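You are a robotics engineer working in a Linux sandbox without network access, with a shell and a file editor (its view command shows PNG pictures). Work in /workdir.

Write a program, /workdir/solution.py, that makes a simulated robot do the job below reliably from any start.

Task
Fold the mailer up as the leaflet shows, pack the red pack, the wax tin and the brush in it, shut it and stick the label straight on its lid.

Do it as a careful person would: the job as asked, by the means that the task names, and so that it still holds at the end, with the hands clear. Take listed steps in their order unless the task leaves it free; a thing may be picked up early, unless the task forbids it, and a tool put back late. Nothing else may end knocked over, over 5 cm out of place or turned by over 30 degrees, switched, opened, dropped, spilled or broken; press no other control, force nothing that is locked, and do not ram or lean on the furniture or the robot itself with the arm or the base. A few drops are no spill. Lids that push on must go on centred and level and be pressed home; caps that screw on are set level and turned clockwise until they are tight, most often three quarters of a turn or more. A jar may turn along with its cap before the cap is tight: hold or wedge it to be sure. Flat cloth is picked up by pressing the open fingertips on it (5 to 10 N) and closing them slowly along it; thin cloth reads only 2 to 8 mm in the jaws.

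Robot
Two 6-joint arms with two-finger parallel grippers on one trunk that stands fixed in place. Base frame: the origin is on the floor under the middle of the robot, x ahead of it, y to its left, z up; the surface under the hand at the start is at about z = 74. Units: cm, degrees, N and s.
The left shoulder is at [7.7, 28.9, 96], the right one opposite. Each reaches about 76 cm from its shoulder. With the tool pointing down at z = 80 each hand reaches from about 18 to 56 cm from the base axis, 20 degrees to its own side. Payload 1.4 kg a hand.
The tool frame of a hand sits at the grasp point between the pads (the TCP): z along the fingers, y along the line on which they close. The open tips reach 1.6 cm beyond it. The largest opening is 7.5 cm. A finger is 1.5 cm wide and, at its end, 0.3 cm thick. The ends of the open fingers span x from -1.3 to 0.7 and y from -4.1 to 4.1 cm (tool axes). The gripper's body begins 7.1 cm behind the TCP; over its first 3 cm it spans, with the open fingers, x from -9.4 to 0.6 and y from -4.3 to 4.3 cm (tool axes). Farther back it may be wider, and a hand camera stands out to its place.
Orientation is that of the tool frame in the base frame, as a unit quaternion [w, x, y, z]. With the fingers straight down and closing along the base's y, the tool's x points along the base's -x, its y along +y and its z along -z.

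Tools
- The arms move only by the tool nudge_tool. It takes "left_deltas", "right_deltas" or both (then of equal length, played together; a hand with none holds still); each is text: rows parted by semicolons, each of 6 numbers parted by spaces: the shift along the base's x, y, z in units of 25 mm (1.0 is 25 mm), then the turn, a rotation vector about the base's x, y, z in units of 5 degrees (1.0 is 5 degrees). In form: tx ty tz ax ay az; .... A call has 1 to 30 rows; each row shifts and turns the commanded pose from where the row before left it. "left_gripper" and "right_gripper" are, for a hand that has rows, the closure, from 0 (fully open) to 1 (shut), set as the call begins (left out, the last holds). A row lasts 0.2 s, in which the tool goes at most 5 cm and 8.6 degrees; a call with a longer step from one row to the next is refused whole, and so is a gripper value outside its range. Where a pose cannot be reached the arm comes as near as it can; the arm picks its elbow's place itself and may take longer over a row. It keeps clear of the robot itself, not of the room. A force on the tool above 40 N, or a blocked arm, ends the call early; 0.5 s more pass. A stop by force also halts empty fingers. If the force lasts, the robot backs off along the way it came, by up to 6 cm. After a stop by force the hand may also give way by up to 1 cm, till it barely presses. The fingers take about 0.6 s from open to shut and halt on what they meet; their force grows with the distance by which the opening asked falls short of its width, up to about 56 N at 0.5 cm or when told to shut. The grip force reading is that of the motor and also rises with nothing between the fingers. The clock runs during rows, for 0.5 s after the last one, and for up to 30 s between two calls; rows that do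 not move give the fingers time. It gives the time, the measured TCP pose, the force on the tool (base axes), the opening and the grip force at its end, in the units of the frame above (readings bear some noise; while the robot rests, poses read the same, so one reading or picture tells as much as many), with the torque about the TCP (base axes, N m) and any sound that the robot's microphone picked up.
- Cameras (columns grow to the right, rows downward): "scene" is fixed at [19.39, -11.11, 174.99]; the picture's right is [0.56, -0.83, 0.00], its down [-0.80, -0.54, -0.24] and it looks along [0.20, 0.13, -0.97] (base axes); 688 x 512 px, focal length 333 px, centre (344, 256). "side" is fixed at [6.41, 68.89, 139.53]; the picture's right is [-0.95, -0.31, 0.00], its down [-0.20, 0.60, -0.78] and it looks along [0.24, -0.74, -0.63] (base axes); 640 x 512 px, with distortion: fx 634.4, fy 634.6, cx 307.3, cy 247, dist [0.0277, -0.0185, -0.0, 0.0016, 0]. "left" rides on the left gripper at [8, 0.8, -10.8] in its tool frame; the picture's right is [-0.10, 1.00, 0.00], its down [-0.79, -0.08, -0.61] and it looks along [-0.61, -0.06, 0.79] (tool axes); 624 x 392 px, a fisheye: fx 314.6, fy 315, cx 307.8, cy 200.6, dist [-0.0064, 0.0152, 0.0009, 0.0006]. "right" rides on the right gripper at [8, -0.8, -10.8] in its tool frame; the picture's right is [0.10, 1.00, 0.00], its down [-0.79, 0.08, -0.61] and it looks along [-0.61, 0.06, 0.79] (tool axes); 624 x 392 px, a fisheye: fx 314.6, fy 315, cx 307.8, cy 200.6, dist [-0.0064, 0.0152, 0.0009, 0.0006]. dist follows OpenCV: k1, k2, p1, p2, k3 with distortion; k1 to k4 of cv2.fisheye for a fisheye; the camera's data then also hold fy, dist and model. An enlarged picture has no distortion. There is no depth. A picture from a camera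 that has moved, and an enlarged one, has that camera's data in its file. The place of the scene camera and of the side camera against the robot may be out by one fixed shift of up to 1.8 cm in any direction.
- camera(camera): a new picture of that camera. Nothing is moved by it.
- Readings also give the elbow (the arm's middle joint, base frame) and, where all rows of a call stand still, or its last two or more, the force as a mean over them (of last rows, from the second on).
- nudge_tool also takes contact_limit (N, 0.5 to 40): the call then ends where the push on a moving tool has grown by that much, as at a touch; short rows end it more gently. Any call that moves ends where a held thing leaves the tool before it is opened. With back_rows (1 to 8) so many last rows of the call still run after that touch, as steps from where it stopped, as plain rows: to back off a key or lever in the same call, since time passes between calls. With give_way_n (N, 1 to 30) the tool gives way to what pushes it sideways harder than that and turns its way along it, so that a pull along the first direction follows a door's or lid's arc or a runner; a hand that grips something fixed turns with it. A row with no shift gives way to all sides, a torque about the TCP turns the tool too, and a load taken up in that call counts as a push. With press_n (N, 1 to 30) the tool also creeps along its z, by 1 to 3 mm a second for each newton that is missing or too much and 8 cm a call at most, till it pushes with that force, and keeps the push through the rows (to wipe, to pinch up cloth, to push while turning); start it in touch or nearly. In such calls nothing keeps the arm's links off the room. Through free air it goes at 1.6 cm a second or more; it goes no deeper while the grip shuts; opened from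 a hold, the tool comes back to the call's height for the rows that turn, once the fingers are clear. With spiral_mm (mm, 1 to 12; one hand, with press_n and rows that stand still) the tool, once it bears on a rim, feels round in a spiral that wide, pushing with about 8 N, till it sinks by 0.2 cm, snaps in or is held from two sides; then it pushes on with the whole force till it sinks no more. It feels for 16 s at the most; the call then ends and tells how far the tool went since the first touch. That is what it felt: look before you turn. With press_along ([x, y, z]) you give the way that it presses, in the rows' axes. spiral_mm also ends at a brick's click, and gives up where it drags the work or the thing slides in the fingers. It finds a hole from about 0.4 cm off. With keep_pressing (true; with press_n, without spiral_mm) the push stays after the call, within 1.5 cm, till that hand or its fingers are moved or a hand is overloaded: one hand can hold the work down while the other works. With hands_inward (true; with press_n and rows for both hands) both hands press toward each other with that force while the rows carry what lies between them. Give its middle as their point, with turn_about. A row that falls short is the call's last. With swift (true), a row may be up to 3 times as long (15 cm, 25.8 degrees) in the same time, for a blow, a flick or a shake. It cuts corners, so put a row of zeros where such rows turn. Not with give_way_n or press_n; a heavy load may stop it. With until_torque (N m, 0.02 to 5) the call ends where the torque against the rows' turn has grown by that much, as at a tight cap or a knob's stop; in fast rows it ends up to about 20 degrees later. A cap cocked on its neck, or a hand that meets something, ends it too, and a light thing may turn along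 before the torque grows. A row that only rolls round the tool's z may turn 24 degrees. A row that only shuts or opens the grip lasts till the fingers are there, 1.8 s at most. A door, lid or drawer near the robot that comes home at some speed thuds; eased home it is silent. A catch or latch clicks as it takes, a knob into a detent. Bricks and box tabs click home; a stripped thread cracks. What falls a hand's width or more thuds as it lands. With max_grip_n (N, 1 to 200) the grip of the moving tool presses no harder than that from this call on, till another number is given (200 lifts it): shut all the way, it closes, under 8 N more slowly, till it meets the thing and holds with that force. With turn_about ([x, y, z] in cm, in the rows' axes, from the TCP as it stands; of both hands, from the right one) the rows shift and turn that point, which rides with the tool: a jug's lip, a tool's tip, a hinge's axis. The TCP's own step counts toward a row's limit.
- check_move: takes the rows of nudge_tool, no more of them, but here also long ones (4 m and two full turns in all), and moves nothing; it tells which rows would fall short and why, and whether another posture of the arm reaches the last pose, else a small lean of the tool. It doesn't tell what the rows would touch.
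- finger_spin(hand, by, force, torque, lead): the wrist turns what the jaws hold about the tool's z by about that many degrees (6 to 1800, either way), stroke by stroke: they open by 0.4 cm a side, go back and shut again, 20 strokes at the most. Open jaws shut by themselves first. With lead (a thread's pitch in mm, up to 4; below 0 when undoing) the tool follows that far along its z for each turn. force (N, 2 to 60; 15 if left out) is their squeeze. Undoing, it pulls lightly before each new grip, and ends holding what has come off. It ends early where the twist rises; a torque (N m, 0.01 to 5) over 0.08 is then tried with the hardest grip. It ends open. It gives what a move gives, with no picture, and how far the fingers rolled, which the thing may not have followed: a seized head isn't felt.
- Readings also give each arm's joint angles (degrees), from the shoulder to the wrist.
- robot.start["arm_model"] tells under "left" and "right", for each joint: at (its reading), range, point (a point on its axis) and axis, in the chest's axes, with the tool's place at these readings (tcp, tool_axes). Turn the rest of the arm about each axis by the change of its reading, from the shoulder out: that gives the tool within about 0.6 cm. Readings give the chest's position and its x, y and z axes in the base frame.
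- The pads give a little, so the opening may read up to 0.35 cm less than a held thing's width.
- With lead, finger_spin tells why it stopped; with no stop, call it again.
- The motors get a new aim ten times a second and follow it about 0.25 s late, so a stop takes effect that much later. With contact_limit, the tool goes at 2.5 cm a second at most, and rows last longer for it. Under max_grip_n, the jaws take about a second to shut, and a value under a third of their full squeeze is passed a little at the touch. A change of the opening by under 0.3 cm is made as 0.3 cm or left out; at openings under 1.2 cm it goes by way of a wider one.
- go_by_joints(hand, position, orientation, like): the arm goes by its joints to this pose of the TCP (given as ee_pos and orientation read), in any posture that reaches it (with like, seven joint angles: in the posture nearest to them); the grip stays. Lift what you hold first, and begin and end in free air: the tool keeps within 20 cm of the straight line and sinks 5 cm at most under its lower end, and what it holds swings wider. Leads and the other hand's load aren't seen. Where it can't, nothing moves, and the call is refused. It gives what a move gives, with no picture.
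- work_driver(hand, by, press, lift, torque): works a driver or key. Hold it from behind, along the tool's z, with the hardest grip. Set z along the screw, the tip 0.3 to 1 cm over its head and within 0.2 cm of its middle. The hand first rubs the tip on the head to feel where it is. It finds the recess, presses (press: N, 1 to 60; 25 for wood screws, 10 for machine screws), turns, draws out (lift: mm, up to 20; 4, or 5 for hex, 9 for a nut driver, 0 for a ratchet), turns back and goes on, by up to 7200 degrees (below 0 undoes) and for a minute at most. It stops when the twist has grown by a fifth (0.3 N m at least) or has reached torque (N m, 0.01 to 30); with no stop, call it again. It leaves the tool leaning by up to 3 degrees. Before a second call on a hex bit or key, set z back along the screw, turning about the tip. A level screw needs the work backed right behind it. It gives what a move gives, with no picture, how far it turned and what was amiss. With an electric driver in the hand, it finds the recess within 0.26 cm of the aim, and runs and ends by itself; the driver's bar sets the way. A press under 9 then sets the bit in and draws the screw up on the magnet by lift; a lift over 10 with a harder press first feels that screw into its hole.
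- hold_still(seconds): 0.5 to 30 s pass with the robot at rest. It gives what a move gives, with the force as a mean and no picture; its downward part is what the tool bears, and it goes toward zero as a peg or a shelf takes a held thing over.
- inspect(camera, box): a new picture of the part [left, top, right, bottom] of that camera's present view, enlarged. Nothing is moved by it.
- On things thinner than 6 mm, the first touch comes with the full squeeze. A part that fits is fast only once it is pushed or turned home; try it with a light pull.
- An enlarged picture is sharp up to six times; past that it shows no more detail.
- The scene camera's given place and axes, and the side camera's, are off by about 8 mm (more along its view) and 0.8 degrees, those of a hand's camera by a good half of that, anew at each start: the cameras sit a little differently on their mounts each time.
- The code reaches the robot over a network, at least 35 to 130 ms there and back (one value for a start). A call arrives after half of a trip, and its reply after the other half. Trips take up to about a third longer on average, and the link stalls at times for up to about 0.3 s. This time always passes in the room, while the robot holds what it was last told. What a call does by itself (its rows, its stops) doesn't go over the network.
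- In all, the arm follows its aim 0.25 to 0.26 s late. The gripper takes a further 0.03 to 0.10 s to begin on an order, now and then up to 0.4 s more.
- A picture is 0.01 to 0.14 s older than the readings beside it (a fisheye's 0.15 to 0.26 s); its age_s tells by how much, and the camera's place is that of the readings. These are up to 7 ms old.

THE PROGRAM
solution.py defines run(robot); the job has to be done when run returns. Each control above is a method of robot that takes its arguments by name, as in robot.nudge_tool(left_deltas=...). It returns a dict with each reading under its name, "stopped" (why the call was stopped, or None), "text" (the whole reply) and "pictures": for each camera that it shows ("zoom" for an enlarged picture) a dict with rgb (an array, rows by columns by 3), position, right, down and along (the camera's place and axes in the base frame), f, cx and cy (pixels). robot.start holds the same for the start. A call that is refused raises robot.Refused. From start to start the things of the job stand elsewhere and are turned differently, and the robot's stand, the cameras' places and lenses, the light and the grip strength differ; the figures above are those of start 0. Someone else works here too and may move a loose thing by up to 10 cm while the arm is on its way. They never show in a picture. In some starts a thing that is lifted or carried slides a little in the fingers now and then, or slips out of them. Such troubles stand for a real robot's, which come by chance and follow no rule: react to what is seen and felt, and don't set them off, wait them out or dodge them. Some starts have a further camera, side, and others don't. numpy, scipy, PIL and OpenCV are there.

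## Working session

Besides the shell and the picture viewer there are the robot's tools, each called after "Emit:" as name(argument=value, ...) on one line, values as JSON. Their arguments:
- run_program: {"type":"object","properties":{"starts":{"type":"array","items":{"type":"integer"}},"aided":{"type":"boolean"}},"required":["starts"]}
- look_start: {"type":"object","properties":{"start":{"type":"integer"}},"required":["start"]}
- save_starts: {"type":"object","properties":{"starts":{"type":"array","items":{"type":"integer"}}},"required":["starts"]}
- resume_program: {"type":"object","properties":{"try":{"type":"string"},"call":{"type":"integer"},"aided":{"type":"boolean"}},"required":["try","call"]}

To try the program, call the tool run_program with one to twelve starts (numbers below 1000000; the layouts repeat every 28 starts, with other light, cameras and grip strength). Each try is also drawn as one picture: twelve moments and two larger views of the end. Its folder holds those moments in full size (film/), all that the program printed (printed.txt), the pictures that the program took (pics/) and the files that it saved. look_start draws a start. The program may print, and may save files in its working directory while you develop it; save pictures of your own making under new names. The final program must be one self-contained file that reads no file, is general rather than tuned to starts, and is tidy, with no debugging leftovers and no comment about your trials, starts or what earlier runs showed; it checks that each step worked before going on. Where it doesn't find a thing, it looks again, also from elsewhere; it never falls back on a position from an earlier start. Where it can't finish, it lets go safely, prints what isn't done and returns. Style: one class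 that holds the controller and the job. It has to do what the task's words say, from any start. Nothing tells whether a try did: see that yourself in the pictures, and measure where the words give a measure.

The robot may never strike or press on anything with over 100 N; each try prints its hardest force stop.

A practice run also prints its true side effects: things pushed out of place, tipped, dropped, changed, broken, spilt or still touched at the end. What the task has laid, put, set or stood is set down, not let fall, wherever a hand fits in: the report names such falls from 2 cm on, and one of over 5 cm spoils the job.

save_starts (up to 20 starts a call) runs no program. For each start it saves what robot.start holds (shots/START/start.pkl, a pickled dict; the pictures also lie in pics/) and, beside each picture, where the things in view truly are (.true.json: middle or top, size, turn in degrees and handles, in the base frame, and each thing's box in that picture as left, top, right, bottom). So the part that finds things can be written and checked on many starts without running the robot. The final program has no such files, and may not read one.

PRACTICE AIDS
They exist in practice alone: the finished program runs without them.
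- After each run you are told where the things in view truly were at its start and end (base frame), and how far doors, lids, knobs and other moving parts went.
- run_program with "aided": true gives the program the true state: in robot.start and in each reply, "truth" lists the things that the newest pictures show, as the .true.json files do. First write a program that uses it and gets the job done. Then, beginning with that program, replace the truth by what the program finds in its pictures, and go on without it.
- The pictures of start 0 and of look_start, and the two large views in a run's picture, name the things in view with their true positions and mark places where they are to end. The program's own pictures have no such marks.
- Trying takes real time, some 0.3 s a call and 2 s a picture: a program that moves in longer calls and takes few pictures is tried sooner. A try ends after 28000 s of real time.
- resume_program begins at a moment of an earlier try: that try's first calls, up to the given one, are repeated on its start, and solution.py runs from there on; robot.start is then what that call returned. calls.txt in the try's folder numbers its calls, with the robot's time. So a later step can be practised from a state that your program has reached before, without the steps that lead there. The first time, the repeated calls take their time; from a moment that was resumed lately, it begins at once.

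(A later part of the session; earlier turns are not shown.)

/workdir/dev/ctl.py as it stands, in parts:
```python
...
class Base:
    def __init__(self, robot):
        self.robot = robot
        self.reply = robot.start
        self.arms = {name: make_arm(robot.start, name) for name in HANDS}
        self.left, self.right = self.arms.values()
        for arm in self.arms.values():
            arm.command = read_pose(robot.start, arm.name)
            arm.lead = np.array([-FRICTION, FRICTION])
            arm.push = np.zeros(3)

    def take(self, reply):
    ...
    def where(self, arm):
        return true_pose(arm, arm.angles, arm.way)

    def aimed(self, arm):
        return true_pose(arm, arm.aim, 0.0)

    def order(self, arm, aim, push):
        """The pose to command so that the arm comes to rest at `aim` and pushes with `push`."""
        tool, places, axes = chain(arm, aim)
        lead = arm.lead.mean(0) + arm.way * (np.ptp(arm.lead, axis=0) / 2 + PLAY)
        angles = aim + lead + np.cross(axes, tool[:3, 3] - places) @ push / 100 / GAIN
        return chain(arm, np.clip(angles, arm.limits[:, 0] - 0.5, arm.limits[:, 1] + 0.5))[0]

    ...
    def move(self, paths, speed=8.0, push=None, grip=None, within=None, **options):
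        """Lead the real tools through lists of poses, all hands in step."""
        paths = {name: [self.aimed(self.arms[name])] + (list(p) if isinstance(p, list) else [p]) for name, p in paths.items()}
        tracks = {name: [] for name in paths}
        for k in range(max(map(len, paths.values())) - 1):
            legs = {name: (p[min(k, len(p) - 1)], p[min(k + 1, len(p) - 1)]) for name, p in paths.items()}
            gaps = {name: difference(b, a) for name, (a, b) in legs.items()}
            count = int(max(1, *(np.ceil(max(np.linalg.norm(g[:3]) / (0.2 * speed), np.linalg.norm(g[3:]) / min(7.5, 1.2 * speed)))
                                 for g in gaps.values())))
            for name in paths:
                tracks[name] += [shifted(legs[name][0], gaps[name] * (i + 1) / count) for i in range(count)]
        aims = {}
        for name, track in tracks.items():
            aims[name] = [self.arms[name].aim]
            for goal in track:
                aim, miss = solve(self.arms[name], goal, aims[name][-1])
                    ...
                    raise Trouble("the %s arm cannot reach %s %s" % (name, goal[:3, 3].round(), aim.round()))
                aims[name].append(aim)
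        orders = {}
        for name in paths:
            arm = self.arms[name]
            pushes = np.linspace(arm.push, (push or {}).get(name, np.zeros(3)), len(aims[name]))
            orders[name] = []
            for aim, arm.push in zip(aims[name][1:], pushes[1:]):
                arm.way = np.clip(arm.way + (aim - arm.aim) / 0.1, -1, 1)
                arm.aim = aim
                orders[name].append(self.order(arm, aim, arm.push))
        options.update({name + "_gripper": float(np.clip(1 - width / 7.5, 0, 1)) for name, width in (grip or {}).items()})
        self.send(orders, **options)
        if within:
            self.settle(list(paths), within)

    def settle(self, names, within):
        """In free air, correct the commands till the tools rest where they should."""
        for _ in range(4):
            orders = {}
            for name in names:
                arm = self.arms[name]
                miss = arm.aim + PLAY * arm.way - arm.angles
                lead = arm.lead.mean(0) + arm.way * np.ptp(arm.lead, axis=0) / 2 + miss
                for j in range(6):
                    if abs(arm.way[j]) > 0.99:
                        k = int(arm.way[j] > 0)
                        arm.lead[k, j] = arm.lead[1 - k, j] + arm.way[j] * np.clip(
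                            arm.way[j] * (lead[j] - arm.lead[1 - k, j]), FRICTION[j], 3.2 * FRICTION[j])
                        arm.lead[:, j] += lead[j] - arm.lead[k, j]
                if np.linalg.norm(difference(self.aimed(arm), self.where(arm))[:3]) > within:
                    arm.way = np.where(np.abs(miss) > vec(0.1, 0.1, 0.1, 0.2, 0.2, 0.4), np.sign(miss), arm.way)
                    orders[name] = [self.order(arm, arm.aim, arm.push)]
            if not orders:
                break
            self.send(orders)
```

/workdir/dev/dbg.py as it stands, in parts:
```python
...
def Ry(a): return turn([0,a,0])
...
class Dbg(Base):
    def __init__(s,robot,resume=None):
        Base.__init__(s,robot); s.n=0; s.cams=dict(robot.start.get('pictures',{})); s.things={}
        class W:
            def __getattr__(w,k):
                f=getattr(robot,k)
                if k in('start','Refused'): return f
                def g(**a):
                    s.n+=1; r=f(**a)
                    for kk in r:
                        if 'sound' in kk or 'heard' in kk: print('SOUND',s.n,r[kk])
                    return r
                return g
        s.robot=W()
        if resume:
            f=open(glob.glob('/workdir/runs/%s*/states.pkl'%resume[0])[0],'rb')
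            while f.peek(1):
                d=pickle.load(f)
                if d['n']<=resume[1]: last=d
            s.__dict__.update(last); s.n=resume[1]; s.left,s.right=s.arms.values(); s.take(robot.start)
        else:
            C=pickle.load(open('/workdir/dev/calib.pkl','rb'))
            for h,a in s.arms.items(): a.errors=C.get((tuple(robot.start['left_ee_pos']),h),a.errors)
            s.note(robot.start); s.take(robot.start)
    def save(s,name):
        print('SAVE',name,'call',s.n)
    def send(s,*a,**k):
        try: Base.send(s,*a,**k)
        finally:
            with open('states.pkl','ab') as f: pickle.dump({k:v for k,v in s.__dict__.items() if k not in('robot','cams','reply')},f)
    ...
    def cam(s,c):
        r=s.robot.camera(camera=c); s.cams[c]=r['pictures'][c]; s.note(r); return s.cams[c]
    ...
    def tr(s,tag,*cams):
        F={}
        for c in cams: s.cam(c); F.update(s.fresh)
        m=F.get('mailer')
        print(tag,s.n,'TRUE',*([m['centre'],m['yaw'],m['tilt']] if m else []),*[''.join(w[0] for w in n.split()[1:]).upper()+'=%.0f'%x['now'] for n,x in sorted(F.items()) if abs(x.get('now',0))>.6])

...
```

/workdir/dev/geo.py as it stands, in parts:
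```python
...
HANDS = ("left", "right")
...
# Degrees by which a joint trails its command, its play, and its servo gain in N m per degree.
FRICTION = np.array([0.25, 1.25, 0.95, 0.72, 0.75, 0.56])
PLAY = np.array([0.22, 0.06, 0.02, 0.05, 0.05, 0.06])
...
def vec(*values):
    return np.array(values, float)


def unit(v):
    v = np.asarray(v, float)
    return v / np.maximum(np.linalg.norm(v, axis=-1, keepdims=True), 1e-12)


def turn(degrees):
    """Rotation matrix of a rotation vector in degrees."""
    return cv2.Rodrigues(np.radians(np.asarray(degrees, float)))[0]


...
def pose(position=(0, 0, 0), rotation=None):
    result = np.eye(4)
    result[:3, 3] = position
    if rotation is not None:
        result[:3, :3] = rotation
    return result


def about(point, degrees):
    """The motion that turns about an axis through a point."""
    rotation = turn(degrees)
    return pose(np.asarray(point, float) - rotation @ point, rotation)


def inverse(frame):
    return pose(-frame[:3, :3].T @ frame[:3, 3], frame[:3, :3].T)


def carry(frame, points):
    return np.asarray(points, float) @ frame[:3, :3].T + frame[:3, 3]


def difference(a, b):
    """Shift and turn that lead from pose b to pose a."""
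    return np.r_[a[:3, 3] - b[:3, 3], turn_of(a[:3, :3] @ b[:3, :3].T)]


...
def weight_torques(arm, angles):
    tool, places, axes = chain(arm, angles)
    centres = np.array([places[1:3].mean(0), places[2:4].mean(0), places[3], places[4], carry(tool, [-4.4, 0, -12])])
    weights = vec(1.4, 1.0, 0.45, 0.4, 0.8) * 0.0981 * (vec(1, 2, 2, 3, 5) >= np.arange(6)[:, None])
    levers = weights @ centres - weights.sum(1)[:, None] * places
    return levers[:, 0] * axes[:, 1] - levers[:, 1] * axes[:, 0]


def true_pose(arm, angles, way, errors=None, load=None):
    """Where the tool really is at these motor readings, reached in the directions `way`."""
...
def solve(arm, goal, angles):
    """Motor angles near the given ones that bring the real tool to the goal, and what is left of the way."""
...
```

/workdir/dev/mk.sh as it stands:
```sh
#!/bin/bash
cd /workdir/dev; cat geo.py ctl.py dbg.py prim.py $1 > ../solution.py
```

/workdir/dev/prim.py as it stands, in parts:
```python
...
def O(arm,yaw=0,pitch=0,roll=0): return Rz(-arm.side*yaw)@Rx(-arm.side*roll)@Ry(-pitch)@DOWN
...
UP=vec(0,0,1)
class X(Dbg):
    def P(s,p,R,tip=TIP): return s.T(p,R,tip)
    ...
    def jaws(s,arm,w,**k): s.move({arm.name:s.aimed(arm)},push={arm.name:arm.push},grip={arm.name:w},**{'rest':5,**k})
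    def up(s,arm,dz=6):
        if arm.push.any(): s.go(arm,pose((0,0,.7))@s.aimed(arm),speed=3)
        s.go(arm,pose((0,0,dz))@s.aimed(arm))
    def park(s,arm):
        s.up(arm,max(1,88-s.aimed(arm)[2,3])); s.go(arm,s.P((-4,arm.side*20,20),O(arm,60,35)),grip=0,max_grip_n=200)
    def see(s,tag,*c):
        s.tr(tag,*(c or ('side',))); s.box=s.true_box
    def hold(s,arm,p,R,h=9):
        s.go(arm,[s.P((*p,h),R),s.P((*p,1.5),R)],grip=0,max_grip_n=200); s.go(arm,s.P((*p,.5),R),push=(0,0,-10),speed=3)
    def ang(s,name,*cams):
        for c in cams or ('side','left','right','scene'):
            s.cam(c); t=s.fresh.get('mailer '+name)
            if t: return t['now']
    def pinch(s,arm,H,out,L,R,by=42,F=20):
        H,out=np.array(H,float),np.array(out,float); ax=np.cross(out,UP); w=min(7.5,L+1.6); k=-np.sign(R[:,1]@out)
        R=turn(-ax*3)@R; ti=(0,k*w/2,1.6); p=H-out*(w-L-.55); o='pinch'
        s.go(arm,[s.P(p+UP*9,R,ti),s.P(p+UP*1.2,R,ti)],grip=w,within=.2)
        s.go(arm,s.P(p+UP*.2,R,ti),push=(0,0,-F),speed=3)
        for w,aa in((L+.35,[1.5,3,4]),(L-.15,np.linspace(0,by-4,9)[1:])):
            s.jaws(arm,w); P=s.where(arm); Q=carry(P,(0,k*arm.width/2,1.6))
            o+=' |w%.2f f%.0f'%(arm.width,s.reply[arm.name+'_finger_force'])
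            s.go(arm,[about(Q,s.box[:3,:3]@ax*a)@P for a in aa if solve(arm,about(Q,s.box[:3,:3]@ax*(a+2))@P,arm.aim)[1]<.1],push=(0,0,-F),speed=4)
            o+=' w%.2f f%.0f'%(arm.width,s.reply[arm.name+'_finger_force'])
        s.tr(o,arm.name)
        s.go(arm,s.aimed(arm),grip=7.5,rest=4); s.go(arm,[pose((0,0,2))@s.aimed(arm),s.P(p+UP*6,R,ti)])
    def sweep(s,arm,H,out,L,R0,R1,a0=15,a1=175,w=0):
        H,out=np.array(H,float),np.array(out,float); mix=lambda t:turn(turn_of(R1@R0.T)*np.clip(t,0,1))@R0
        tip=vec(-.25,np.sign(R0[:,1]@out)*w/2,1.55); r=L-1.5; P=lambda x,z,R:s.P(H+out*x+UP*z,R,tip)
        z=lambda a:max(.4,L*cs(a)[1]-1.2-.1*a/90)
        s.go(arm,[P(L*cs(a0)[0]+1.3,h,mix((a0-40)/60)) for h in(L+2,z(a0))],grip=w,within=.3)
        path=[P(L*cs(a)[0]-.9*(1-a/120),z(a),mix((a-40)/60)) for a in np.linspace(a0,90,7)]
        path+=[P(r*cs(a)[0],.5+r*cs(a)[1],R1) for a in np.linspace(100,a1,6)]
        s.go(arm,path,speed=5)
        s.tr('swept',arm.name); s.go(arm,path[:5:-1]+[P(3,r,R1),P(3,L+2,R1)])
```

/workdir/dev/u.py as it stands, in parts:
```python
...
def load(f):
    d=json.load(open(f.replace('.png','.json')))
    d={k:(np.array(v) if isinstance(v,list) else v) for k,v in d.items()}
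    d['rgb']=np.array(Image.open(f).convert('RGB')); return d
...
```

View /workdir/tmp/a.png

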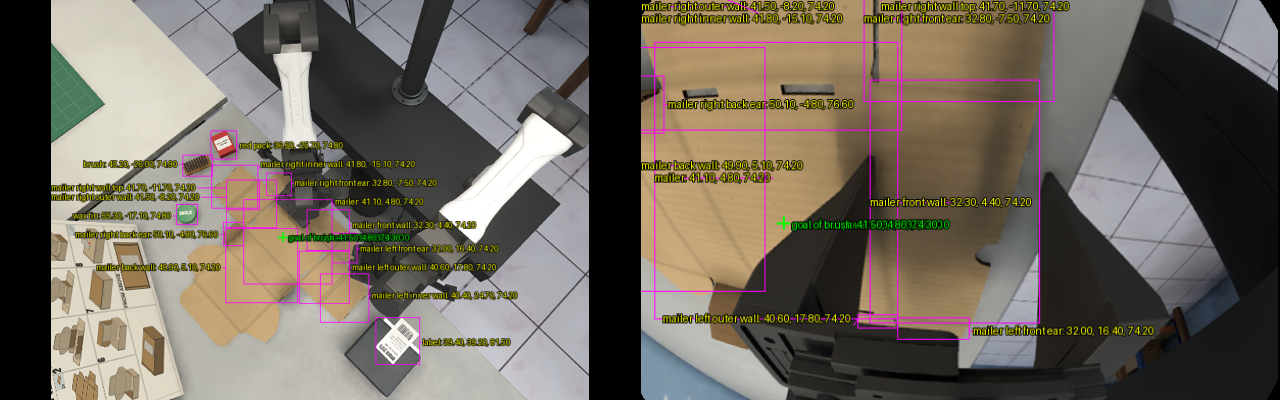

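```bash
cd /workdir/dev; cat > j1.py <<'EOF'
import pickle,glob,copy
from geo import *
np.set_printoptions(precision=2,suppress=True,linewidth=200)
D=[]
for ri,r in enumerate(sorted(glob.glob('/workdir/runs/0*/states.pkl'))):
    f=open(r,'rb'); prev={}
    while f.peek(1):
        d=pickle.load(f)
        for n,a in d['arms'].items():
            b=copy.copy(a); b.errors=np.zeros(22); c,_=solve(b,a.command,a.angles)
            z=carry(true_pose(a,a.angles,a.way),[(0,a.width/2,1.6),(0,-a.width/2,1.6)])[:,2].min()
            if n in prev and not a.push.any() and z>74.6: D.append((c-a.angles,a.angles-prev[n],weight_torques(a,a.angles),np.full(6,int(r.split('start')[1].split('/')[0])*2+(n=='left'))))
            prev[n]=a.angles
D=np.array(D); print(len(D))
for j in range(6):
    e,m,w,k=D[:,:,j].T; o='J%d'%(j+1)
    for lo,hi in((.1,1),(1,4),(4,200)):
        for sg in(1,-1):
            s=(m*sg>lo)&(m*sg<=hi)&(e*sg>-.2); o+=' | %d %.2f±%.2f'%(s.sum(),np.median(e[s]),1.48*np.median(abs(e[s]-np.median(e[s]))))
    print(o,' max still',np.percentile(abs(e[abs(m)<.05]),98).round(2))
    s=abs(m)>1; print('    ',[(int(q),np.median(abs(e[s&(k==q)])).round(2).item()) for q in np.unique(k) if (s&(k==q)).sum()>4], np.polyfit(abs(w[s]),abs(e[s]),1) if 0<j<5 else '')
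EOF
python3 j1.py
```

```text
507
J1 | 11 0.32±0.09 | 20 -0.28±0.12 | 9 0.31±0.09 | 14 -0.24±0.10 | 50 0.29±0.16 | 47 -0.27±0.16  max still 0.73
     [(6, 0.29), (7, 0.35), (22, 0.31), (23, 0.27), (24, 0.26)] 
J2 | 16 1.08±0.18 | 16 -1.40±0.29 | 12 0.87±0.15 | 17 -1.44±0.12 | 42 1.03±0.17 | 52 -1.34±0.32  max still 1.49
     [(6, 1.19), (7, 1.3), (22, 1.11), (23, 1.23), (24, 1.09)] [0.04 0.78]
J3 | 11 0.49±0.22 | 34 -0.83±0.31 | 4 0.65±0.33 | 8 -0.83±0.30 | 63 0.81±0.22 | 29 -0.73±0.36  max still 1.4
     [(6, 0.89), (7, 0.68), (22, 0.79), (23, 0.68), (24, 0.66)] [0.09 0.4 ]
J4 | 24 0.52±0.32 | 20 -0.61±0.39 | 18 0.52±0.40 | 7 -0.65±0.21 | 23 0.75±0.33 | 71 -0.84±0.28  max still 1.09
     [(6, 0.8), (7, 0.93), (22, 0.77), (23, 0.82), (24, 0.62)] [0.57 0.56]
J5 | 20 0.39±0.25 | 29 -0.70±0.25 | 11 0.63±0.06 | 8 -0.53±0.13 | 42 0.67±0.24 | 43 -0.88±0.20  max still 1.11
     [(6, 0.81), (7, 0.54), (22, 0.82), (23, 0.79), (24, 0.55)] [1.78 0.61]
J6 | 10 0.51±0.09 | 35 -0.52±0.23 | 6 0.72±0.24 | 7 -0.56±0.11 | 53 0.57±0.16 | 52 -0.63±0.23  max still 1.16
     [(6, 0.66), (7, 0.57), (22, 0.51), (23, 0.54), (24, 0.56)] 
```

```bash
cd /workdir/dev; python3 - <<'EOF'
s=open('geo.py').read()
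s=s.replace("FRICTION = np.array([0.25, 1.25, 0.95, 0.72, 0.75, 0.56])","FRICTION = np.array([0.28, 1.18, 0.77, 0.72, 0.68, 0.57])\nDROOP = np.array([0.0, -0.18, 0.0, -0.04, -0.08, 0.0])")
open('geo.py','w').write(s)
s=open('ctl.py').read()
s=s.replace("arm.lead = np.array([-FRICTION, FRICTION])","arm.trim = np.zeros(6)")
s=s.replace("lead = arm.lead.mean(0) + arm.way * (np.ptp(arm.lead, axis=0) / 2 + PLAY)","lead = DROOP + arm.trim + arm.way * (FRICTION + PLAY)")
s=s.replace("""                arm.way = np.clip(arm.way + (aim - arm.aim) / 0.1, -1, 1)
                arm.aim = aim
""","""                way = np.clip(arm.way + (aim - arm.aim) / 0.1, -1, 1)
                arm.trim *= np.exp(-np.abs(aim - arm.aim) / 8 - np.abs(way - arm.way))
                arm.aim, arm.way = aim, way
""")
s=s.replace("""        tracks = {name: [] for name in paths}
        for k in range(max(map(len, paths.values())) - 1):""","""        tracks = {name: [] for name in paths}
        stages = max(map(len, paths.values())) - 1
        ramp = max(np.linalg.norm((push or {}).get(name, 0) - self.arms[name].push) for name in paths) / 2.0
        for k in range(stages):""")
s=s.replace("count = int(max(1, *(","count = int(max(1, ramp / stages, *(")
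a=s.index("    def settle")
s=s[:a]+'''    def settle(self, names, within):
        """In free air, correct the commands till the tools rest where they should."""
        for _ in range(3):
            orders = {}
            for name in names:
                arm = self.arms[name]
                if np.linalg.norm(difference(self.aimed(arm), self.where(arm))[:3]) > within:
                    miss = arm.aim + PLAY * arm.way - arm.angles
                    off = np.abs(miss) > vec(0.15, 0.2, 0.2, 0.35, 0.4, 0.8)
                    same = miss * arm.way > 0
                    arm.trim = np.where(off, np.where(same, arm.trim + 0.8 * miss, -0.1 * np.sign(miss)), arm.trim)
                    arm.way = np.where(off, np.sign(miss), arm.way)
                    orders[name] = [self.order(arm, arm.aim, arm.push)]
            if not orders:
                break
            self.send(orders)
'''
open('ctl.py','w').write(s)
s=open('dbg.py').read()
s=s.replace("s.take(robot.start)\n        else","s.take(robot.start)\n            for a in s.arms.values(): a.__dict__.setdefault('trim',np.zeros(6))\n        else")
open('dbg.py','w').write(s)
s=open('prim.py').read()
s=s.replace("s.go(arm,s.P(p+UP*.2,R,ti),push=(0,0,-F),speed=3)\n        for w,aa","s.go(arm,s.P(p,R,ti),push=(0,0,-2),speed=3,rest=0); s.go(arm,s.aimed(arm),push=(0,0,-F))\n        for w,aa")
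s=s.replace("within=.2)","within=.25)")
open('prim.py','w').write(s)
EOF
cat > e1.py <<'EOF'
def go(robot):
    b=X(robot,('023',49)); L,R=b.left,b.right
    b.go(R,b.P((-8,-6,12),O(R,90,5)))
    b.up(L,8); b.park(L)
    b.pinch(R,(-5.65,-5,0),(-1,0,0),6.25,O(R,90,8),by=50); a0=b.ang('front wall'); b.box=b.true_box
    b.go(R,b.P((-10,-6,8),O(R,90,25)))
    b.hold(L,(4,5),O(L,70,35,0))
    b.sweep(R,(-5.65,-6,0),(-1,0,0),6.25,O(R,90,30,-8),O(R,90,30,0),a0,168,w=4); b.see('front %s'%a0); b.save('front')
EOF
./mk.sh e1.py
```

```text
(no output)
```

Emit:
resume_program(try="023_start11", call=49, aided=true)

```text
start 11: the program ran to its end; ended at 144 s after 27 calls; force stops 0; side effects: so mailer is still touched; picture: runs/024_start11/film.png
truly, at the start (base frame, cm): mailer middle [40.7, 4.3, 74.1], turned -89.0 degrees; red pack middle [36.5, -25.7, 74.8], turned -16.0 degrees; mailer inside top [41.1, 4.3, 74.3], turned -89.0 degrees; wax tin middle [55.3, -17.1, 74.8], turned 142.0 degrees; brush middle [45.2, -26.0, 74.9], turned 73.0 degrees; label middle [39.4, 39.2, 81.5], turned -87.0 degrees; mailer right inner wall middle [40.9, -15.6, 74.1], turned to 0.0 degrees (shut 90.0, open 0.0); mailer left front ear middle [31.9, 16.2, 74.1], turned to -0.0 degrees (shut 90.0, open 0.0); mailer front wall middle [31.9, 4.2, 74.1], turned to 0.0 degrees (shut 90.0, open 0.0); mailer right wall top middle [40.8, -12.2, 74.1], turned to 0.0 degrees (shut 90.0, open 0.0); mailer right outer wall middle [40.8, -8.7, 74.1], turned to -0.0 degrees (shut 90.0, open 0.0); mailer right front ear middle [32.1, -7.8, 74.1], turned to -0.0 degrees (shut 90.0, open 0.0); mailer left outer wall middle [40.5, 17.3, 74.1], turned to -0.0 degrees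 (shut 90.0, open 0.0); mailer left wall top middle [40.5, 20.8, 74.1], turned to 0.0 degrees (shut 90.0, open 0.0); mailer left inner wall middle [40.5, 24.2, 74.1], turned to 0.0 degrees (shut 90.0, open 0.0); mailer right back ear middle [49.5, -7.6, 74.1], turned to 0.0 degrees (shut 90.0, open 0.0)
truly, at the end (base frame, cm): mailer middle [40.8, 4.7, 74.1], turned -88.0 degrees; red pack middle [36.5, -25.7, 74.8], turned -16.0 degrees; mailer inside top [41.2, 4.7, 74.3], turned -88.0 degrees; wax tin middle [55.3, -17.1, 74.8], turned 142.0 degrees; brush middle [45.2, -26.0, 74.9], turned 73.0 degrees; label middle [39.4, 39.2, 81.5], turned -87.0 degrees; mailer left back ear middle [49.2, 14.9, 76.6], turned to 80.2 degrees (shut 90.0, open 0.0); mailer left outer wall middle [40.4, 17.7, 74.2], turned to 0.0 degrees (shut 90.0, open 0.0); mailer back wall middle [49.6, 5.0, 74.2], turned to 0.0 degrees (shut 90.0, open 0.0); mailer right front ear middle [32.5, -7.5, 74.2], turned to 0.0 degrees (shut 90.0, open 0.0); mailer left wall top middle [40.3, 21.2, 74.2], turned to -0.0 degrees (shut 90.0, open 0.0); mailer front wall middle [32.0, 4.5, 74.2], turned to -0.0 degrees (shut 90.0, open 0.0); mailer right outer wall middle [41.2, -8.3, 74.2], turned to 0.0 degrees (shut 90.0, open 0.0); mailer left front ear middle [31.8, 16.5, 74.2], turned to 0.0 degrees (shut 90.0, open 0.0); mailer left inner wall middle [40.2, 24.6, 74.2], turned to -0.0 degrees (shut 90.0, open 0.0); mailer right wall top middle [41.3, -11.8, 74.2], turned to -0.0 degrees (shut 90.0, open 0.0)
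truly, parts that move: mailer right inner wall turns from 90 (shut) to 0 (open) degrees: 0 at the start, 0 to 0 on the way, -0 at the end; mailer left front ear turns from 90 (shut) to 0 (open) degrees: -0 at the start, -0 to -0 on the way, 0 at the end; mailer front wall turns from 90 (shut) to 0 (open) degrees: 0 at the start, 0 to 0 on the way, -0 at the end; mailer right wall top turns from 90 (shut) to 0 (open) degrees: 0 at the start, 0 to 0 on the way, -0 at the end; mailer right outer wall turns from 90 (shut) to 0 (open) degrees: -0 at the start, -0 to -0 on the way, 0 at the end; mailer right front ear turns from 90 (shut) to 0 (open) degrees: -0 at the start, -0 to -0 on the way, 0 at the end; mailer left outer wall turns from 90 (shut) to 0 (open) degrees: -0 at the start, -0 to 0.1 on the way, 0 at the end; mailer left wall top turns from 90 (shut) to 0 (open) degrees: 0 at the start, 0 to 0 on the way, -0 at the end
pinch |w6.58 f1 w6.54 f0 |w6.12 f0 w6.03 f0 62 TRUE [40.8, 4.7, 74.2] -88.0 0 RBE=81
swept 74 TRUE [40.8, 4.7, 74.1] -88.0 0 LBE=80 RBE=81
front 0.0 76 TRUE [40.8, 4.7, 74.1] -88.0 0 LBE=80
SAVE front call 76
```

```bash
cd /workdir/dev; cat > e1.py <<'EOF'
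def go(robot):
    s=X(robot,('023',49)); arm=s.right
    s.go(arm,s.P((-8,-6,12),O(arm,90,5))); s.up(s.left,8); s.park(s.left); name='mailer front wall'
    H,out,L=vec(-5.65,-6,0),vec(-1,0,0),6.25; ax=np.cross(out,UP)
    def ang(): s.cam(arm.name); return s.fresh.get(name,{}).get('now')
    def end(o): s.go(arm,s.aimed(arm),grip=7.5); s.go(arm,s.P((-9.5,-6,3),O(arm,90,5))); print(o,'rest',ang()); s.box=s.true_box
    R=O(arm,90,3); k=-np.sign(R[:,1]@out); to=(0,-k*3.75,1.6); R6=turn(-ax*6)@R
    def rep():
        P=inverse(s.box)@s.where(arm); a,b=carry(P,(0,k*arm.width/2,1.6)),carry(P,(0,-k*arm.width/2,1.6))
        return ' |w%.2f f%.0f zi%.2f zo%.2f r%.2f F%.0f,%.0f'%(arm.width,s.reply['right_finger_force'],a[2],b[2],(b-H)@out,*s.reply['right_force'][::2])
    def test(N,F,tilt):
        o='%s %d %.1f:'%(N,F,tilt)
        s.go(arm,[s.P(H+out*(L+1)+UP*z,R6,to) for z in(2,.6)],grip=7.5,max_grip_n=200)
        s.go(arm,s.P(H+out*(L+1)-UP*.1,R6,to),push=(0,0,-4),speed=3,rest=0)
        s.go(arm,s.P(H+out*(L-.4)-UP*.1,R6,to),push=-out*1.5-UP*4,speed=3,rest=0)
        s.go(arm,s.P(H+out*(L-.4)-UP*.1,turn(-ax*tilt)@R,to),push=-UP*F)
        s.jaws(arm,0,max_grip_n=N,rest=8); o+=rep()
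        P=s.where(arm); Q=carry(P,(0,k*arm.width/2,1.6))
        for a in [5,10,16]:
            s.go(arm,about(Q,s.box[:3,:3]@ax*a)@P,push=(0,0,-F),speed=1.2); g=ang()
            o+=' |%s w%.2f f%.0f'%(g,arm.width,s.reply['right_finger_force'])
            if g<a-5: break
        end(o)
    def test2(N):
        o='press %d'%N
        s.go(arm,[s.P(H+out*(L+1)+UP*z,R6,to) for z in(2,.6)],grip=7.5,max_grip_n=200)
        s.go(arm,s.P(H+out*(L+1)-UP*.1,R6,to),push=(0,0,-4),speed=3,rest=0)
        s.go(arm,s.P(H+out*(L-.2)-UP*.1,R6,to),push=-out*N-UP*4,speed=3); o+=rep()
        for h in(.5,1.,1.6):
            s.go(arm,s.P(H+out*(np.sqrt(L*L-h*h)-.2)+UP*h,turn(ax*(h*8-6))@R,to),push=-out*N+UP*(2-N*h/L),speed=1.2); o+=' %s'%ang()
        end(o+rep())
    for a in[(8,20,2.3),(8,20,1.),(12,24,1.5),(6,20,1.5)]: test(*a)
    s.go(s.left,s.P((6,-1,12),O(s.left,50,35,0)));s.hold(s.left,(11,-3),O(s.left,50,35,0),12); s.go(s.left,s.aimed(s.left),push=(-4,0,-22))
    test2(10);test2(14)
EOF
./mk.sh e1.py
```

```text
(no output)
```

Emit:
resume_program(try="023_start11", call=49, aided=true)

```text
start 11: the program ran to its end; ended at 208 s after 62 calls; force stops 0; side effects: so mailer back is still touched; picture: runs/025_start11/film.png
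truly, at the start (base frame, cm): mailer middle [40.7, 4.3, 74.1], turned -89.0 degrees; red pack middle [36.5, -25.7, 74.8], turned -16.0 degrees; mailer inside top [41.1, 4.3, 74.3], turned -89.0 degrees; wax tin middle [55.3, -17.1, 74.8], turned 142.0 degrees; brush middle [45.2, -26.0, 74.9], turned 73.0 degrees; label middle [39.4, 39.2, 81.5], turned -87.0 degrees; mailer right inner wall middle [40.9, -15.6, 74.1], turned to 0.0 degrees (shut 90.0, open 0.0); mailer left front ear middle [31.9, 16.2, 74.1], turned to -0.0 degrees (shut 90.0, open 0.0); mailer front wall middle [31.9, 4.2, 74.1], turned to 0.0 degrees (shut 90.0, open 0.0); mailer right wall top middle [40.8, -12.2, 74.1], turned to 0.0 degrees (shut 90.0, open 0.0); mailer right outer wall middle [40.8, -8.7, 74.1], turned to -0.0 degrees (shut 90.0, open 0.0); mailer right front ear middle [32.1, -7.8, 74.1], turned to -0.0 degrees (shut 90.0, open 0.0); mailer left outer wall middle [40.5, 17.3, 74.1], turned to -0.0 degrees (shut 90.0, open 0.0); mailer left wall top middle [40.5, 20.8, 74.1], turned to 0.0 degrees (shut 90.0, open 0.0); mailer left inner wall middle [40.5, 24.2, 74.1], turned to 0.0 degrees (shut 90.0, open 0.0); mailer right back ear middle [49.5, -7.6, 74.1], turned to 0.0 degrees (shut 90.0, open 0.0)
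truly, at the end (base frame, cm): mailer middle [40.0, 4.9, 74.2], turned -87.0 degrees; red pack middle [36.5, -25.7, 74.8], turned -16.0 degrees; mailer inside top [40.4, 4.9, 74.3], turned -87.0 degrees; wax tin middle [55.3, -17.1, 74.8], turned 142.0 degrees; brush middle [45.2, -26.0, 74.9], turned 73.0 degrees; label middle [39.4, 39.2, 81.5], turned -87.0 degrees; mailer back wall middle [48.8, 5.4, 74.1], turned to -0.0 degrees (shut 90.0, open 0.0); mailer right front ear middle [32.1, -7.6, 74.2], turned to 0.1 degrees (shut 90.0, open 0.0); mailer front wall middle [31.3, 4.4, 74.2], turned to 0.0 degrees (shut 90.0, open 0.0); mailer right back ear middle [49.2, -4.5, 76.6], turned to 80.5 degrees (shut 90.0, open 0.0); mailer lid middle [57.4, 5.9, 74.1], turned to 0.0 degrees (shut 90.0, open 0.0); mailer left back ear middle [48.1, 15.3, 76.6], turned to 80.0 degrees (shut 90.0, open 0.0); mailer right lid wing middle [58.1, -5.1, 74.2], turned to 0.1 degrees (shut 90.0, open 0.0); mailer right outer wall middle [40.8, -8.1, 74.2], turned to 0.0 degrees (shut 90.0, open 0.0); mailer right wall top middle [41.0, -11.6, 74.2], turned to -0.0 degrees (shut 90.0, open 0.0); mailer left lid wing middle [56.9, 16.9, 74.2], turned to 0.1 degrees (shut 90.0, open 0.0)
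truly, parts that move: mailer right inner wall turns from 90 (shut) to 0 (open) degrees: 0 at the start, 0 to 0 on the way, -0 at the end; mailer left front ear turns from 90 (shut) to 0 (open) degrees: -0 at the start, -0 to -0 on the way, 0 at the end; mailer front wall turns from 90 (shut) to 0 (open) degrees: 0 at the start, 0 to 13.4 on the way, 0 at the end; mailer right wall top turns from 90 (shut) to 0 (open) degrees: 0 at the start, 0 to 0 on the way, -0 at the end; mailer right outer wall turns from 90 (shut) to 0 (open) degrees: -0 at the start, -0 to -0 on the way, 0 at the end; mailer right front ear turns from 90 (shut) to 0 (open) degrees: -0 at the start, -0 to 0.1 on the way, 0.1 at the end; mailer left outer wall turns from 90 (shut) to 0 (open) degrees: -0 at the start, -0 to 0.1 on the way, 0 at the end; mailer left wall top turns from 90 (shut) to 0 (open) degrees: 0 at the start, 0 to 0 on the way, -0 at the end
8 20 2.3: |w5.64 f8 zi-0.12 zo-0.28 r5.72 F-5,21 |2.9 w5.64 f8 |7.8 w5.64 f8 |13.4 w5.63 f7 rest 0.0
8 20 1.0: |w5.25 f6 zi-0.12 zo-0.07 r5.60 F-3,21 |0.0 w2.88 f0 |0.0 w0.00 f22 rest 0.0
12 24 1.5: |w6.01 f14 zi-0.21 zo-0.24 r6.25 F-4,25 |0.0 w4.14 f0 |0.0 w1.01 f0 rest 0.0
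6 20 1.5: |w5.96 f6 zi-0.12 zo-0.14 r6.18 F-6,20 |0.0 w3.89 f0 |0.0 w0.66 f0 rest 0.0
TROUBLE Trouble('right hand out of reach, approached as far as the arm can row 1 (row 1: the arm would meet the other arm; short by 0.5 cm and 1.0 degrees)') [('go', 403), ('test2', 397), ('go', 334)] test2(10);test2(14)
```

```bash
cd /workdir/dev; cat > model.py <<'EOF'


UP = vec(0, 0, 1)
CARD = 0.3


def mailer_panels():
    """The blank in its own frame (x toward the lid, y to the left): parent, hinge and outline of each panel."""
    panels = {}

    def add(name, parent, out, distance, outline):
        out = vec(*out, 0)
        panels[name] = SimpleNamespace(parent=parent, out=out, axis=np.cross(out, UP), point=out * distance + UP * CARD / 2,
                                       outline=np.array(outline, float))

    def whole(half):
        return half + [(x, -y) for x, y in half[::-1]]

    add("base", None, (1, 0), 0, whole([(-5.65, 9.82), (5.65, 9.82)]))
    add("front wall", "base", (-1, 0), 5.65, whole([(-10.9, 0.3), (-11.3, 0.9), (-11.9, 1.15), (-11.9, 9.5), (-5.65, 9.5)]))
    add("back wall", "base", (1, 0), 5.65, whole([(5.65, 9.5), (11.95, 9.5)]))
    add("lid", "back wall", (1, 0), 11.95, whole([(11.95, 8.7), (22.6, 8.7)]))
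    add("tuck flap", "lid", (1, 0), 22.6, whole([(22.6, 8.15), (26, 8.15), (27.1, 7.85), (27.95, 7.05), (28.3, 5.9)]))
    for hand, side in zip(HANDS, (1, -1)):
        ear = np.array([(5.95, 9.5), (5.95, 14.2), (6.3, 14.65), (10.2, 14.65), (11.5, 12.3), (11.75, 9.5)])
        for name, parent, distance, outline in (
                ("front ear", "front wall", 9.5, ear * (-1, 1)), ("back ear", "back wall", 9.5, ear),
                ("outer wall", "base", 9.82, [(-5.75, 9.82), (-5.75, 16.13), (5.75, 16.13), (5.75, 9.82)]),
                ("wall top", hand + " outer wall", 16.13, [(-5.35, 16.13), (-5.32, 16.8), (5.32, 16.8), (5.35, 16.13)]),
                ("inner wall", hand + " wall top", 16.8, [(-5.32, 16.8), (-5.05, 22.8), (5.05, 22.8), (5.32, 16.8)]),
                ("lid wing", "lid", 8.7, [(12.2, 8.7), (12.5, 10.3), (13.4, 11.7), (14.7, 12.9), (16.6, 14), (20.2, 14), (21.9, 8.7)])):
            add(hand + " " + name, parent, (0, side), distance, np.multiply(outline, (1, side)))
    return panels


PANELS = mailer_panels()


def panel_frame(name, folds):
    """The motion that takes a panel from the flat blank to where the folds put it."""
    panel = PANELS[name]
    if panel.parent is None:
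        return np.eye(4)
    return panel_frame(panel.parent, folds) @ about(panel.point, panel.axis * folds.get(name, 0.0))
EOF
sed -i 's/geo.py ctl.py/geo.py model.py ctl.py/' mk.sh
python3 - <<'EOF'
s=open('prim.py').read()
a=s.index("    def pinch(");b=s.index("    def sweep(")
s=s[:a]+'''    def pinch(s,arm,H,out,L,R,by=42,F=10,N=5):
        H,out=np.array(H,float),np.array(out,float); ax=np.cross(out,UP); w=min(7.5,L+1.1); k=-np.sign(R[:,1]@out)
        to=(0,-k*w/2,1.6); P=lambda x,z,t:s.P(H+out*(L+x)+UP*z,turn(-ax*t)@R,to)
        s.go(arm,[P(1,8,7),P(1,.6,7)],grip=w,max_grip_n=200)
        s.go(arm,P(1,-.1,7),push=-UP*4,speed=3,rest=0); s.go(arm,P(-.4,-.1,7),push=-out*1.5-UP*4,speed=3,rest=0)
        s.go(arm,P(-.4,-.1,3.3),push=-UP*F); s.jaws(arm,0,max_grip_n=N,rest=8)
        o='pinch w%.2f f%.0f'%(arm.width,s.reply[arm.name+'_finger_force'])
        G=s.where(arm); Q=carry(G,(0,k*arm.width/2,1.6))
        s.go(arm,[about(Q,s.box[:3,:3]@ax*a)@G for a in np.linspace(0,by,12)[1:] if solve(arm,about(Q,s.box[:3,:3]@ax*(a+1))@G,arm.aim)[1]<.1],push=(0,0,-F),speed=4)
        s.tr(o+' w%.2f f%.0f'%(arm.width,s.reply[arm.name+'_finger_force']),arm.name)
        s.jaws(arm,7.5,max_grip_n=200); s.up(arm,2); s.go(arm,P(0,6,0))
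    def by_ear(s,arm,wall,t0,t1,eps,p0,p1,N=12,grip=True):
        e=1 if wall=='back' else -1; ear=arm.name+' %s ear'%wall; wall+=' wall'; sd=arm.side
        def P(t,p,off=(0,0,0)):
            F=panel_frame(ear,{wall:t,ear:eps}); n=F[:3,2]; y=n*np.sign(n[1]); z=unit(np.cross(Ry(-p)@vec(-1,0,0),y))
            return s.P(carry(F,(e*8.3,sd*12.3,.15))+off,np.c_[np.cross(y,z),y,z],(-.4,0,1))
        if grip:
            s.go(arm,[P(t0,p0,(0,sd*4,6)),P(t0,p0,(0,sd*4,0))] if eps<60 else [P(t0,p0,(0,0,6))],grip=4,within=.3,max_grip_n=200)
            s.go(arm,P(t0,p0),speed=4); s.jaws(arm,0,max_grip_n=N,rest=8); s.tr('gripped %.2f'%arm.width,arm.name)
        s.go(arm,[P(*a) for a in np.linspace((t0,p0),(t1,p1),9)[1:]],speed=4); s.tr('raised %.2f'%arm.width,arm.name,'side')
'''+s[b:]
open('prim.py','w').write(s)
EOF
cat > e1.py <<'EOF'
def go(robot):
    b=X(robot,('023',49)); L,R=b.left,b.right
    b.up(R,4); b.park(L)
    b.pinch(R,(-8,-9.5,0),(0,-1,0),5.15,O(R,0,8)); b.see('ear','right')
    b.go(R,b.P((-8,-15,8),O(R,0,25,40)))
    b.hold(L,(3,4),O(L,70,35,0),12)
    b.by_ear(R,'front',0,60,45,20,-5)
    b.jaws(R,3.5,max_grip_n=200); b.go(R,b.aimed(R)@pose((0,0,-6))); a0=b.ang('front wall'); b.see('rest'); b.save('raised')
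    b.go(R,b.P((-10,-10,12),O(R,90,25)))
    b.sweep(R,(-5.65,-6,0),(-1,0,0),6.25,O(R,90,30,-8),O(R,90,30,0),a0,168,w=4); b.see('front %s'%a0); b.save('front')
EOF
./mk.sh e1.py
```

```text
(no output)
```

Emit:
resume_program(try="023_start11", call=49, aided=true)

```text
start 11: the program ran to its end; ended at 137 s after 22 calls; force stops 1, the hardest at 40 N; side effects: so mailer is still touched; picture: runs/026_start11/film.png
truly, at the start (base frame, cm): mailer middle [40.7, 4.3, 74.1], turned -89.0 degrees; red pack middle [36.5, -25.7, 74.8], turned -16.0 degrees; mailer inside top [41.1, 4.3, 74.3], turned -89.0 degrees; wax tin middle [55.3, -17.1, 74.8], turned 142.0 degrees; brush middle [45.2, -26.0, 74.9], turned 73.0 degrees; label middle [39.4, 39.2, 81.5], turned -87.0 degrees; mailer right inner wall middle [40.9, -15.6, 74.1], turned to 0.0 degrees (shut 90.0, open 0.0); mailer left front ear middle [31.9, 16.2, 74.1], turned to -0.0 degrees (shut 90.0, open 0.0); mailer front wall middle [31.9, 4.2, 74.1], turned to 0.0 degrees (shut 90.0, open 0.0); mailer right wall top middle [40.8, -12.2, 74.1], turned to 0.0 degrees (shut 90.0, open 0.0); mailer right outer wall middle [40.8, -8.7, 74.1], turned to -0.0 degrees (shut 90.0, open 0.0); mailer right front ear middle [32.1, -7.8, 74.1], turned to -0.0 degrees (shut 90.0, open 0.0); mailer left outer wall middle [40.5, 17.3, 74.1], turned to -0.0 degrees (shut 90.0, open 0.0); mailer left wall top middle [40.5, 20.8, 74.1], turned to 0.0 degrees (shut 90.0, open 0.0); mailer left inner wall middle [40.5, 24.2, 74.1], turned to 0.0 degrees (shut 90.0, open 0.0); mailer right back ear middle [49.5, -7.6, 74.1], turned to 0.0 degrees (shut 90.0, open 0.0)
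truly, at the end (base frame, cm): mailer middle [41.3, 5.4, 74.1], turned -91.0 degrees; red pack middle [36.5, -25.7, 74.8], turned -16.0 degrees; mailer inside top [41.7, 5.4, 74.3], turned -91.0 degrees; wax tin middle [55.3, -17.1, 74.8], turned 142.0 degrees; brush middle [45.2, -26.0, 74.9], turned 73.0 degrees; label middle [39.4, 39.2, 81.5], turned -87.0 degrees; mailer right front ear middle [32.3, -6.4, 74.2], turned to 0.0 degrees (shut 90.0, open 0.0); mailer left back ear middle [50.1, 15.1, 76.6], turned to 80.2 degrees (shut 90.0, open 0.0); mailer left outer wall middle [41.5, 18.4, 74.2], turned to 0.0 degrees (shut 90.0, open 0.0); mailer right outer wall middle [41.0, -7.6, 74.2], turned to 0.0 degrees (shut 90.0, open 0.0); mailer right wall top middle [40.9, -11.1, 74.2], turned to -0.0 degrees (shut 90.0, open 0.0); mailer back wall middle [50.1, 5.2, 74.1], turned to 0.0 degrees (shut 90.0, open 0.0); mailer right inner wall middle [40.8, -14.5, 74.2], turned to -0.0 degrees (shut 90.0, open 0.0); mailer left wall top middle [41.6, 21.8, 74.2], turned to 0.0 degrees (shut 90.0, open 0.0); mailer front wall middle [32.5, 5.6, 74.2], turned to 0.0 degrees (shut 90.0, open 0.0); mailer left front ear middle [32.9, 17.6, 74.2], turned to 0.0 degrees (shut 90.0, open 0.0)
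truly, parts that move: mailer right inner wall turns from 90 (shut) to 0 (open) degrees: 0 at the start, 0 to 0 on the way, -0 at the end; mailer left front ear turns from 90 (shut) to 0 (open) degrees: -0 at the start, -0 to -0 on the way, 0 at the end; mailer front wall turns from 90 (shut) to 0 (open) degrees: 0 at the start, 0 to 0 on the way, 0 at the end; mailer right wall top turns from 90 (shut) to 0 (open) degrees: 0 at the start, 0 to 0 on the way, -0 at the end; mailer right outer wall turns from 90 (shut) to 0 (open) degrees: -0 at the start, -0 to -0 on the way, 0 at the end; mailer right front ear turns from 90 (shut) to 0 (open) degrees: -0 at the start, -0 to -0 on the way, 0 at the end; mailer left outer wall turns from 90 (shut) to 0 (open) degrees: -0 at the start, -0 to -0 on the way, 0 at the end; mailer left wall top turns from 90 (shut) to 0 (open) degrees: 0 at the start, 0 to 0 on the way, 0 at the end
pinch w5.40 f6 w0.74 f0 60 TRUE [41.1, 4.4, 74.1] -87.0 0 RBE=81
ear 65 TRUE [41.4, 5.2, 74.2] -89.0 0 RBE=81
TROUBLE Trouble('stopped in row 7 (right hand): the force on the tool passed its limit at 40 N (the readings are from after the stop); the commanded pose is now the measured one') [('go', 428), ('by_ear', 411), ('go', 378)] b.by_ear(R,'front',0,60,45,20,-5)
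```

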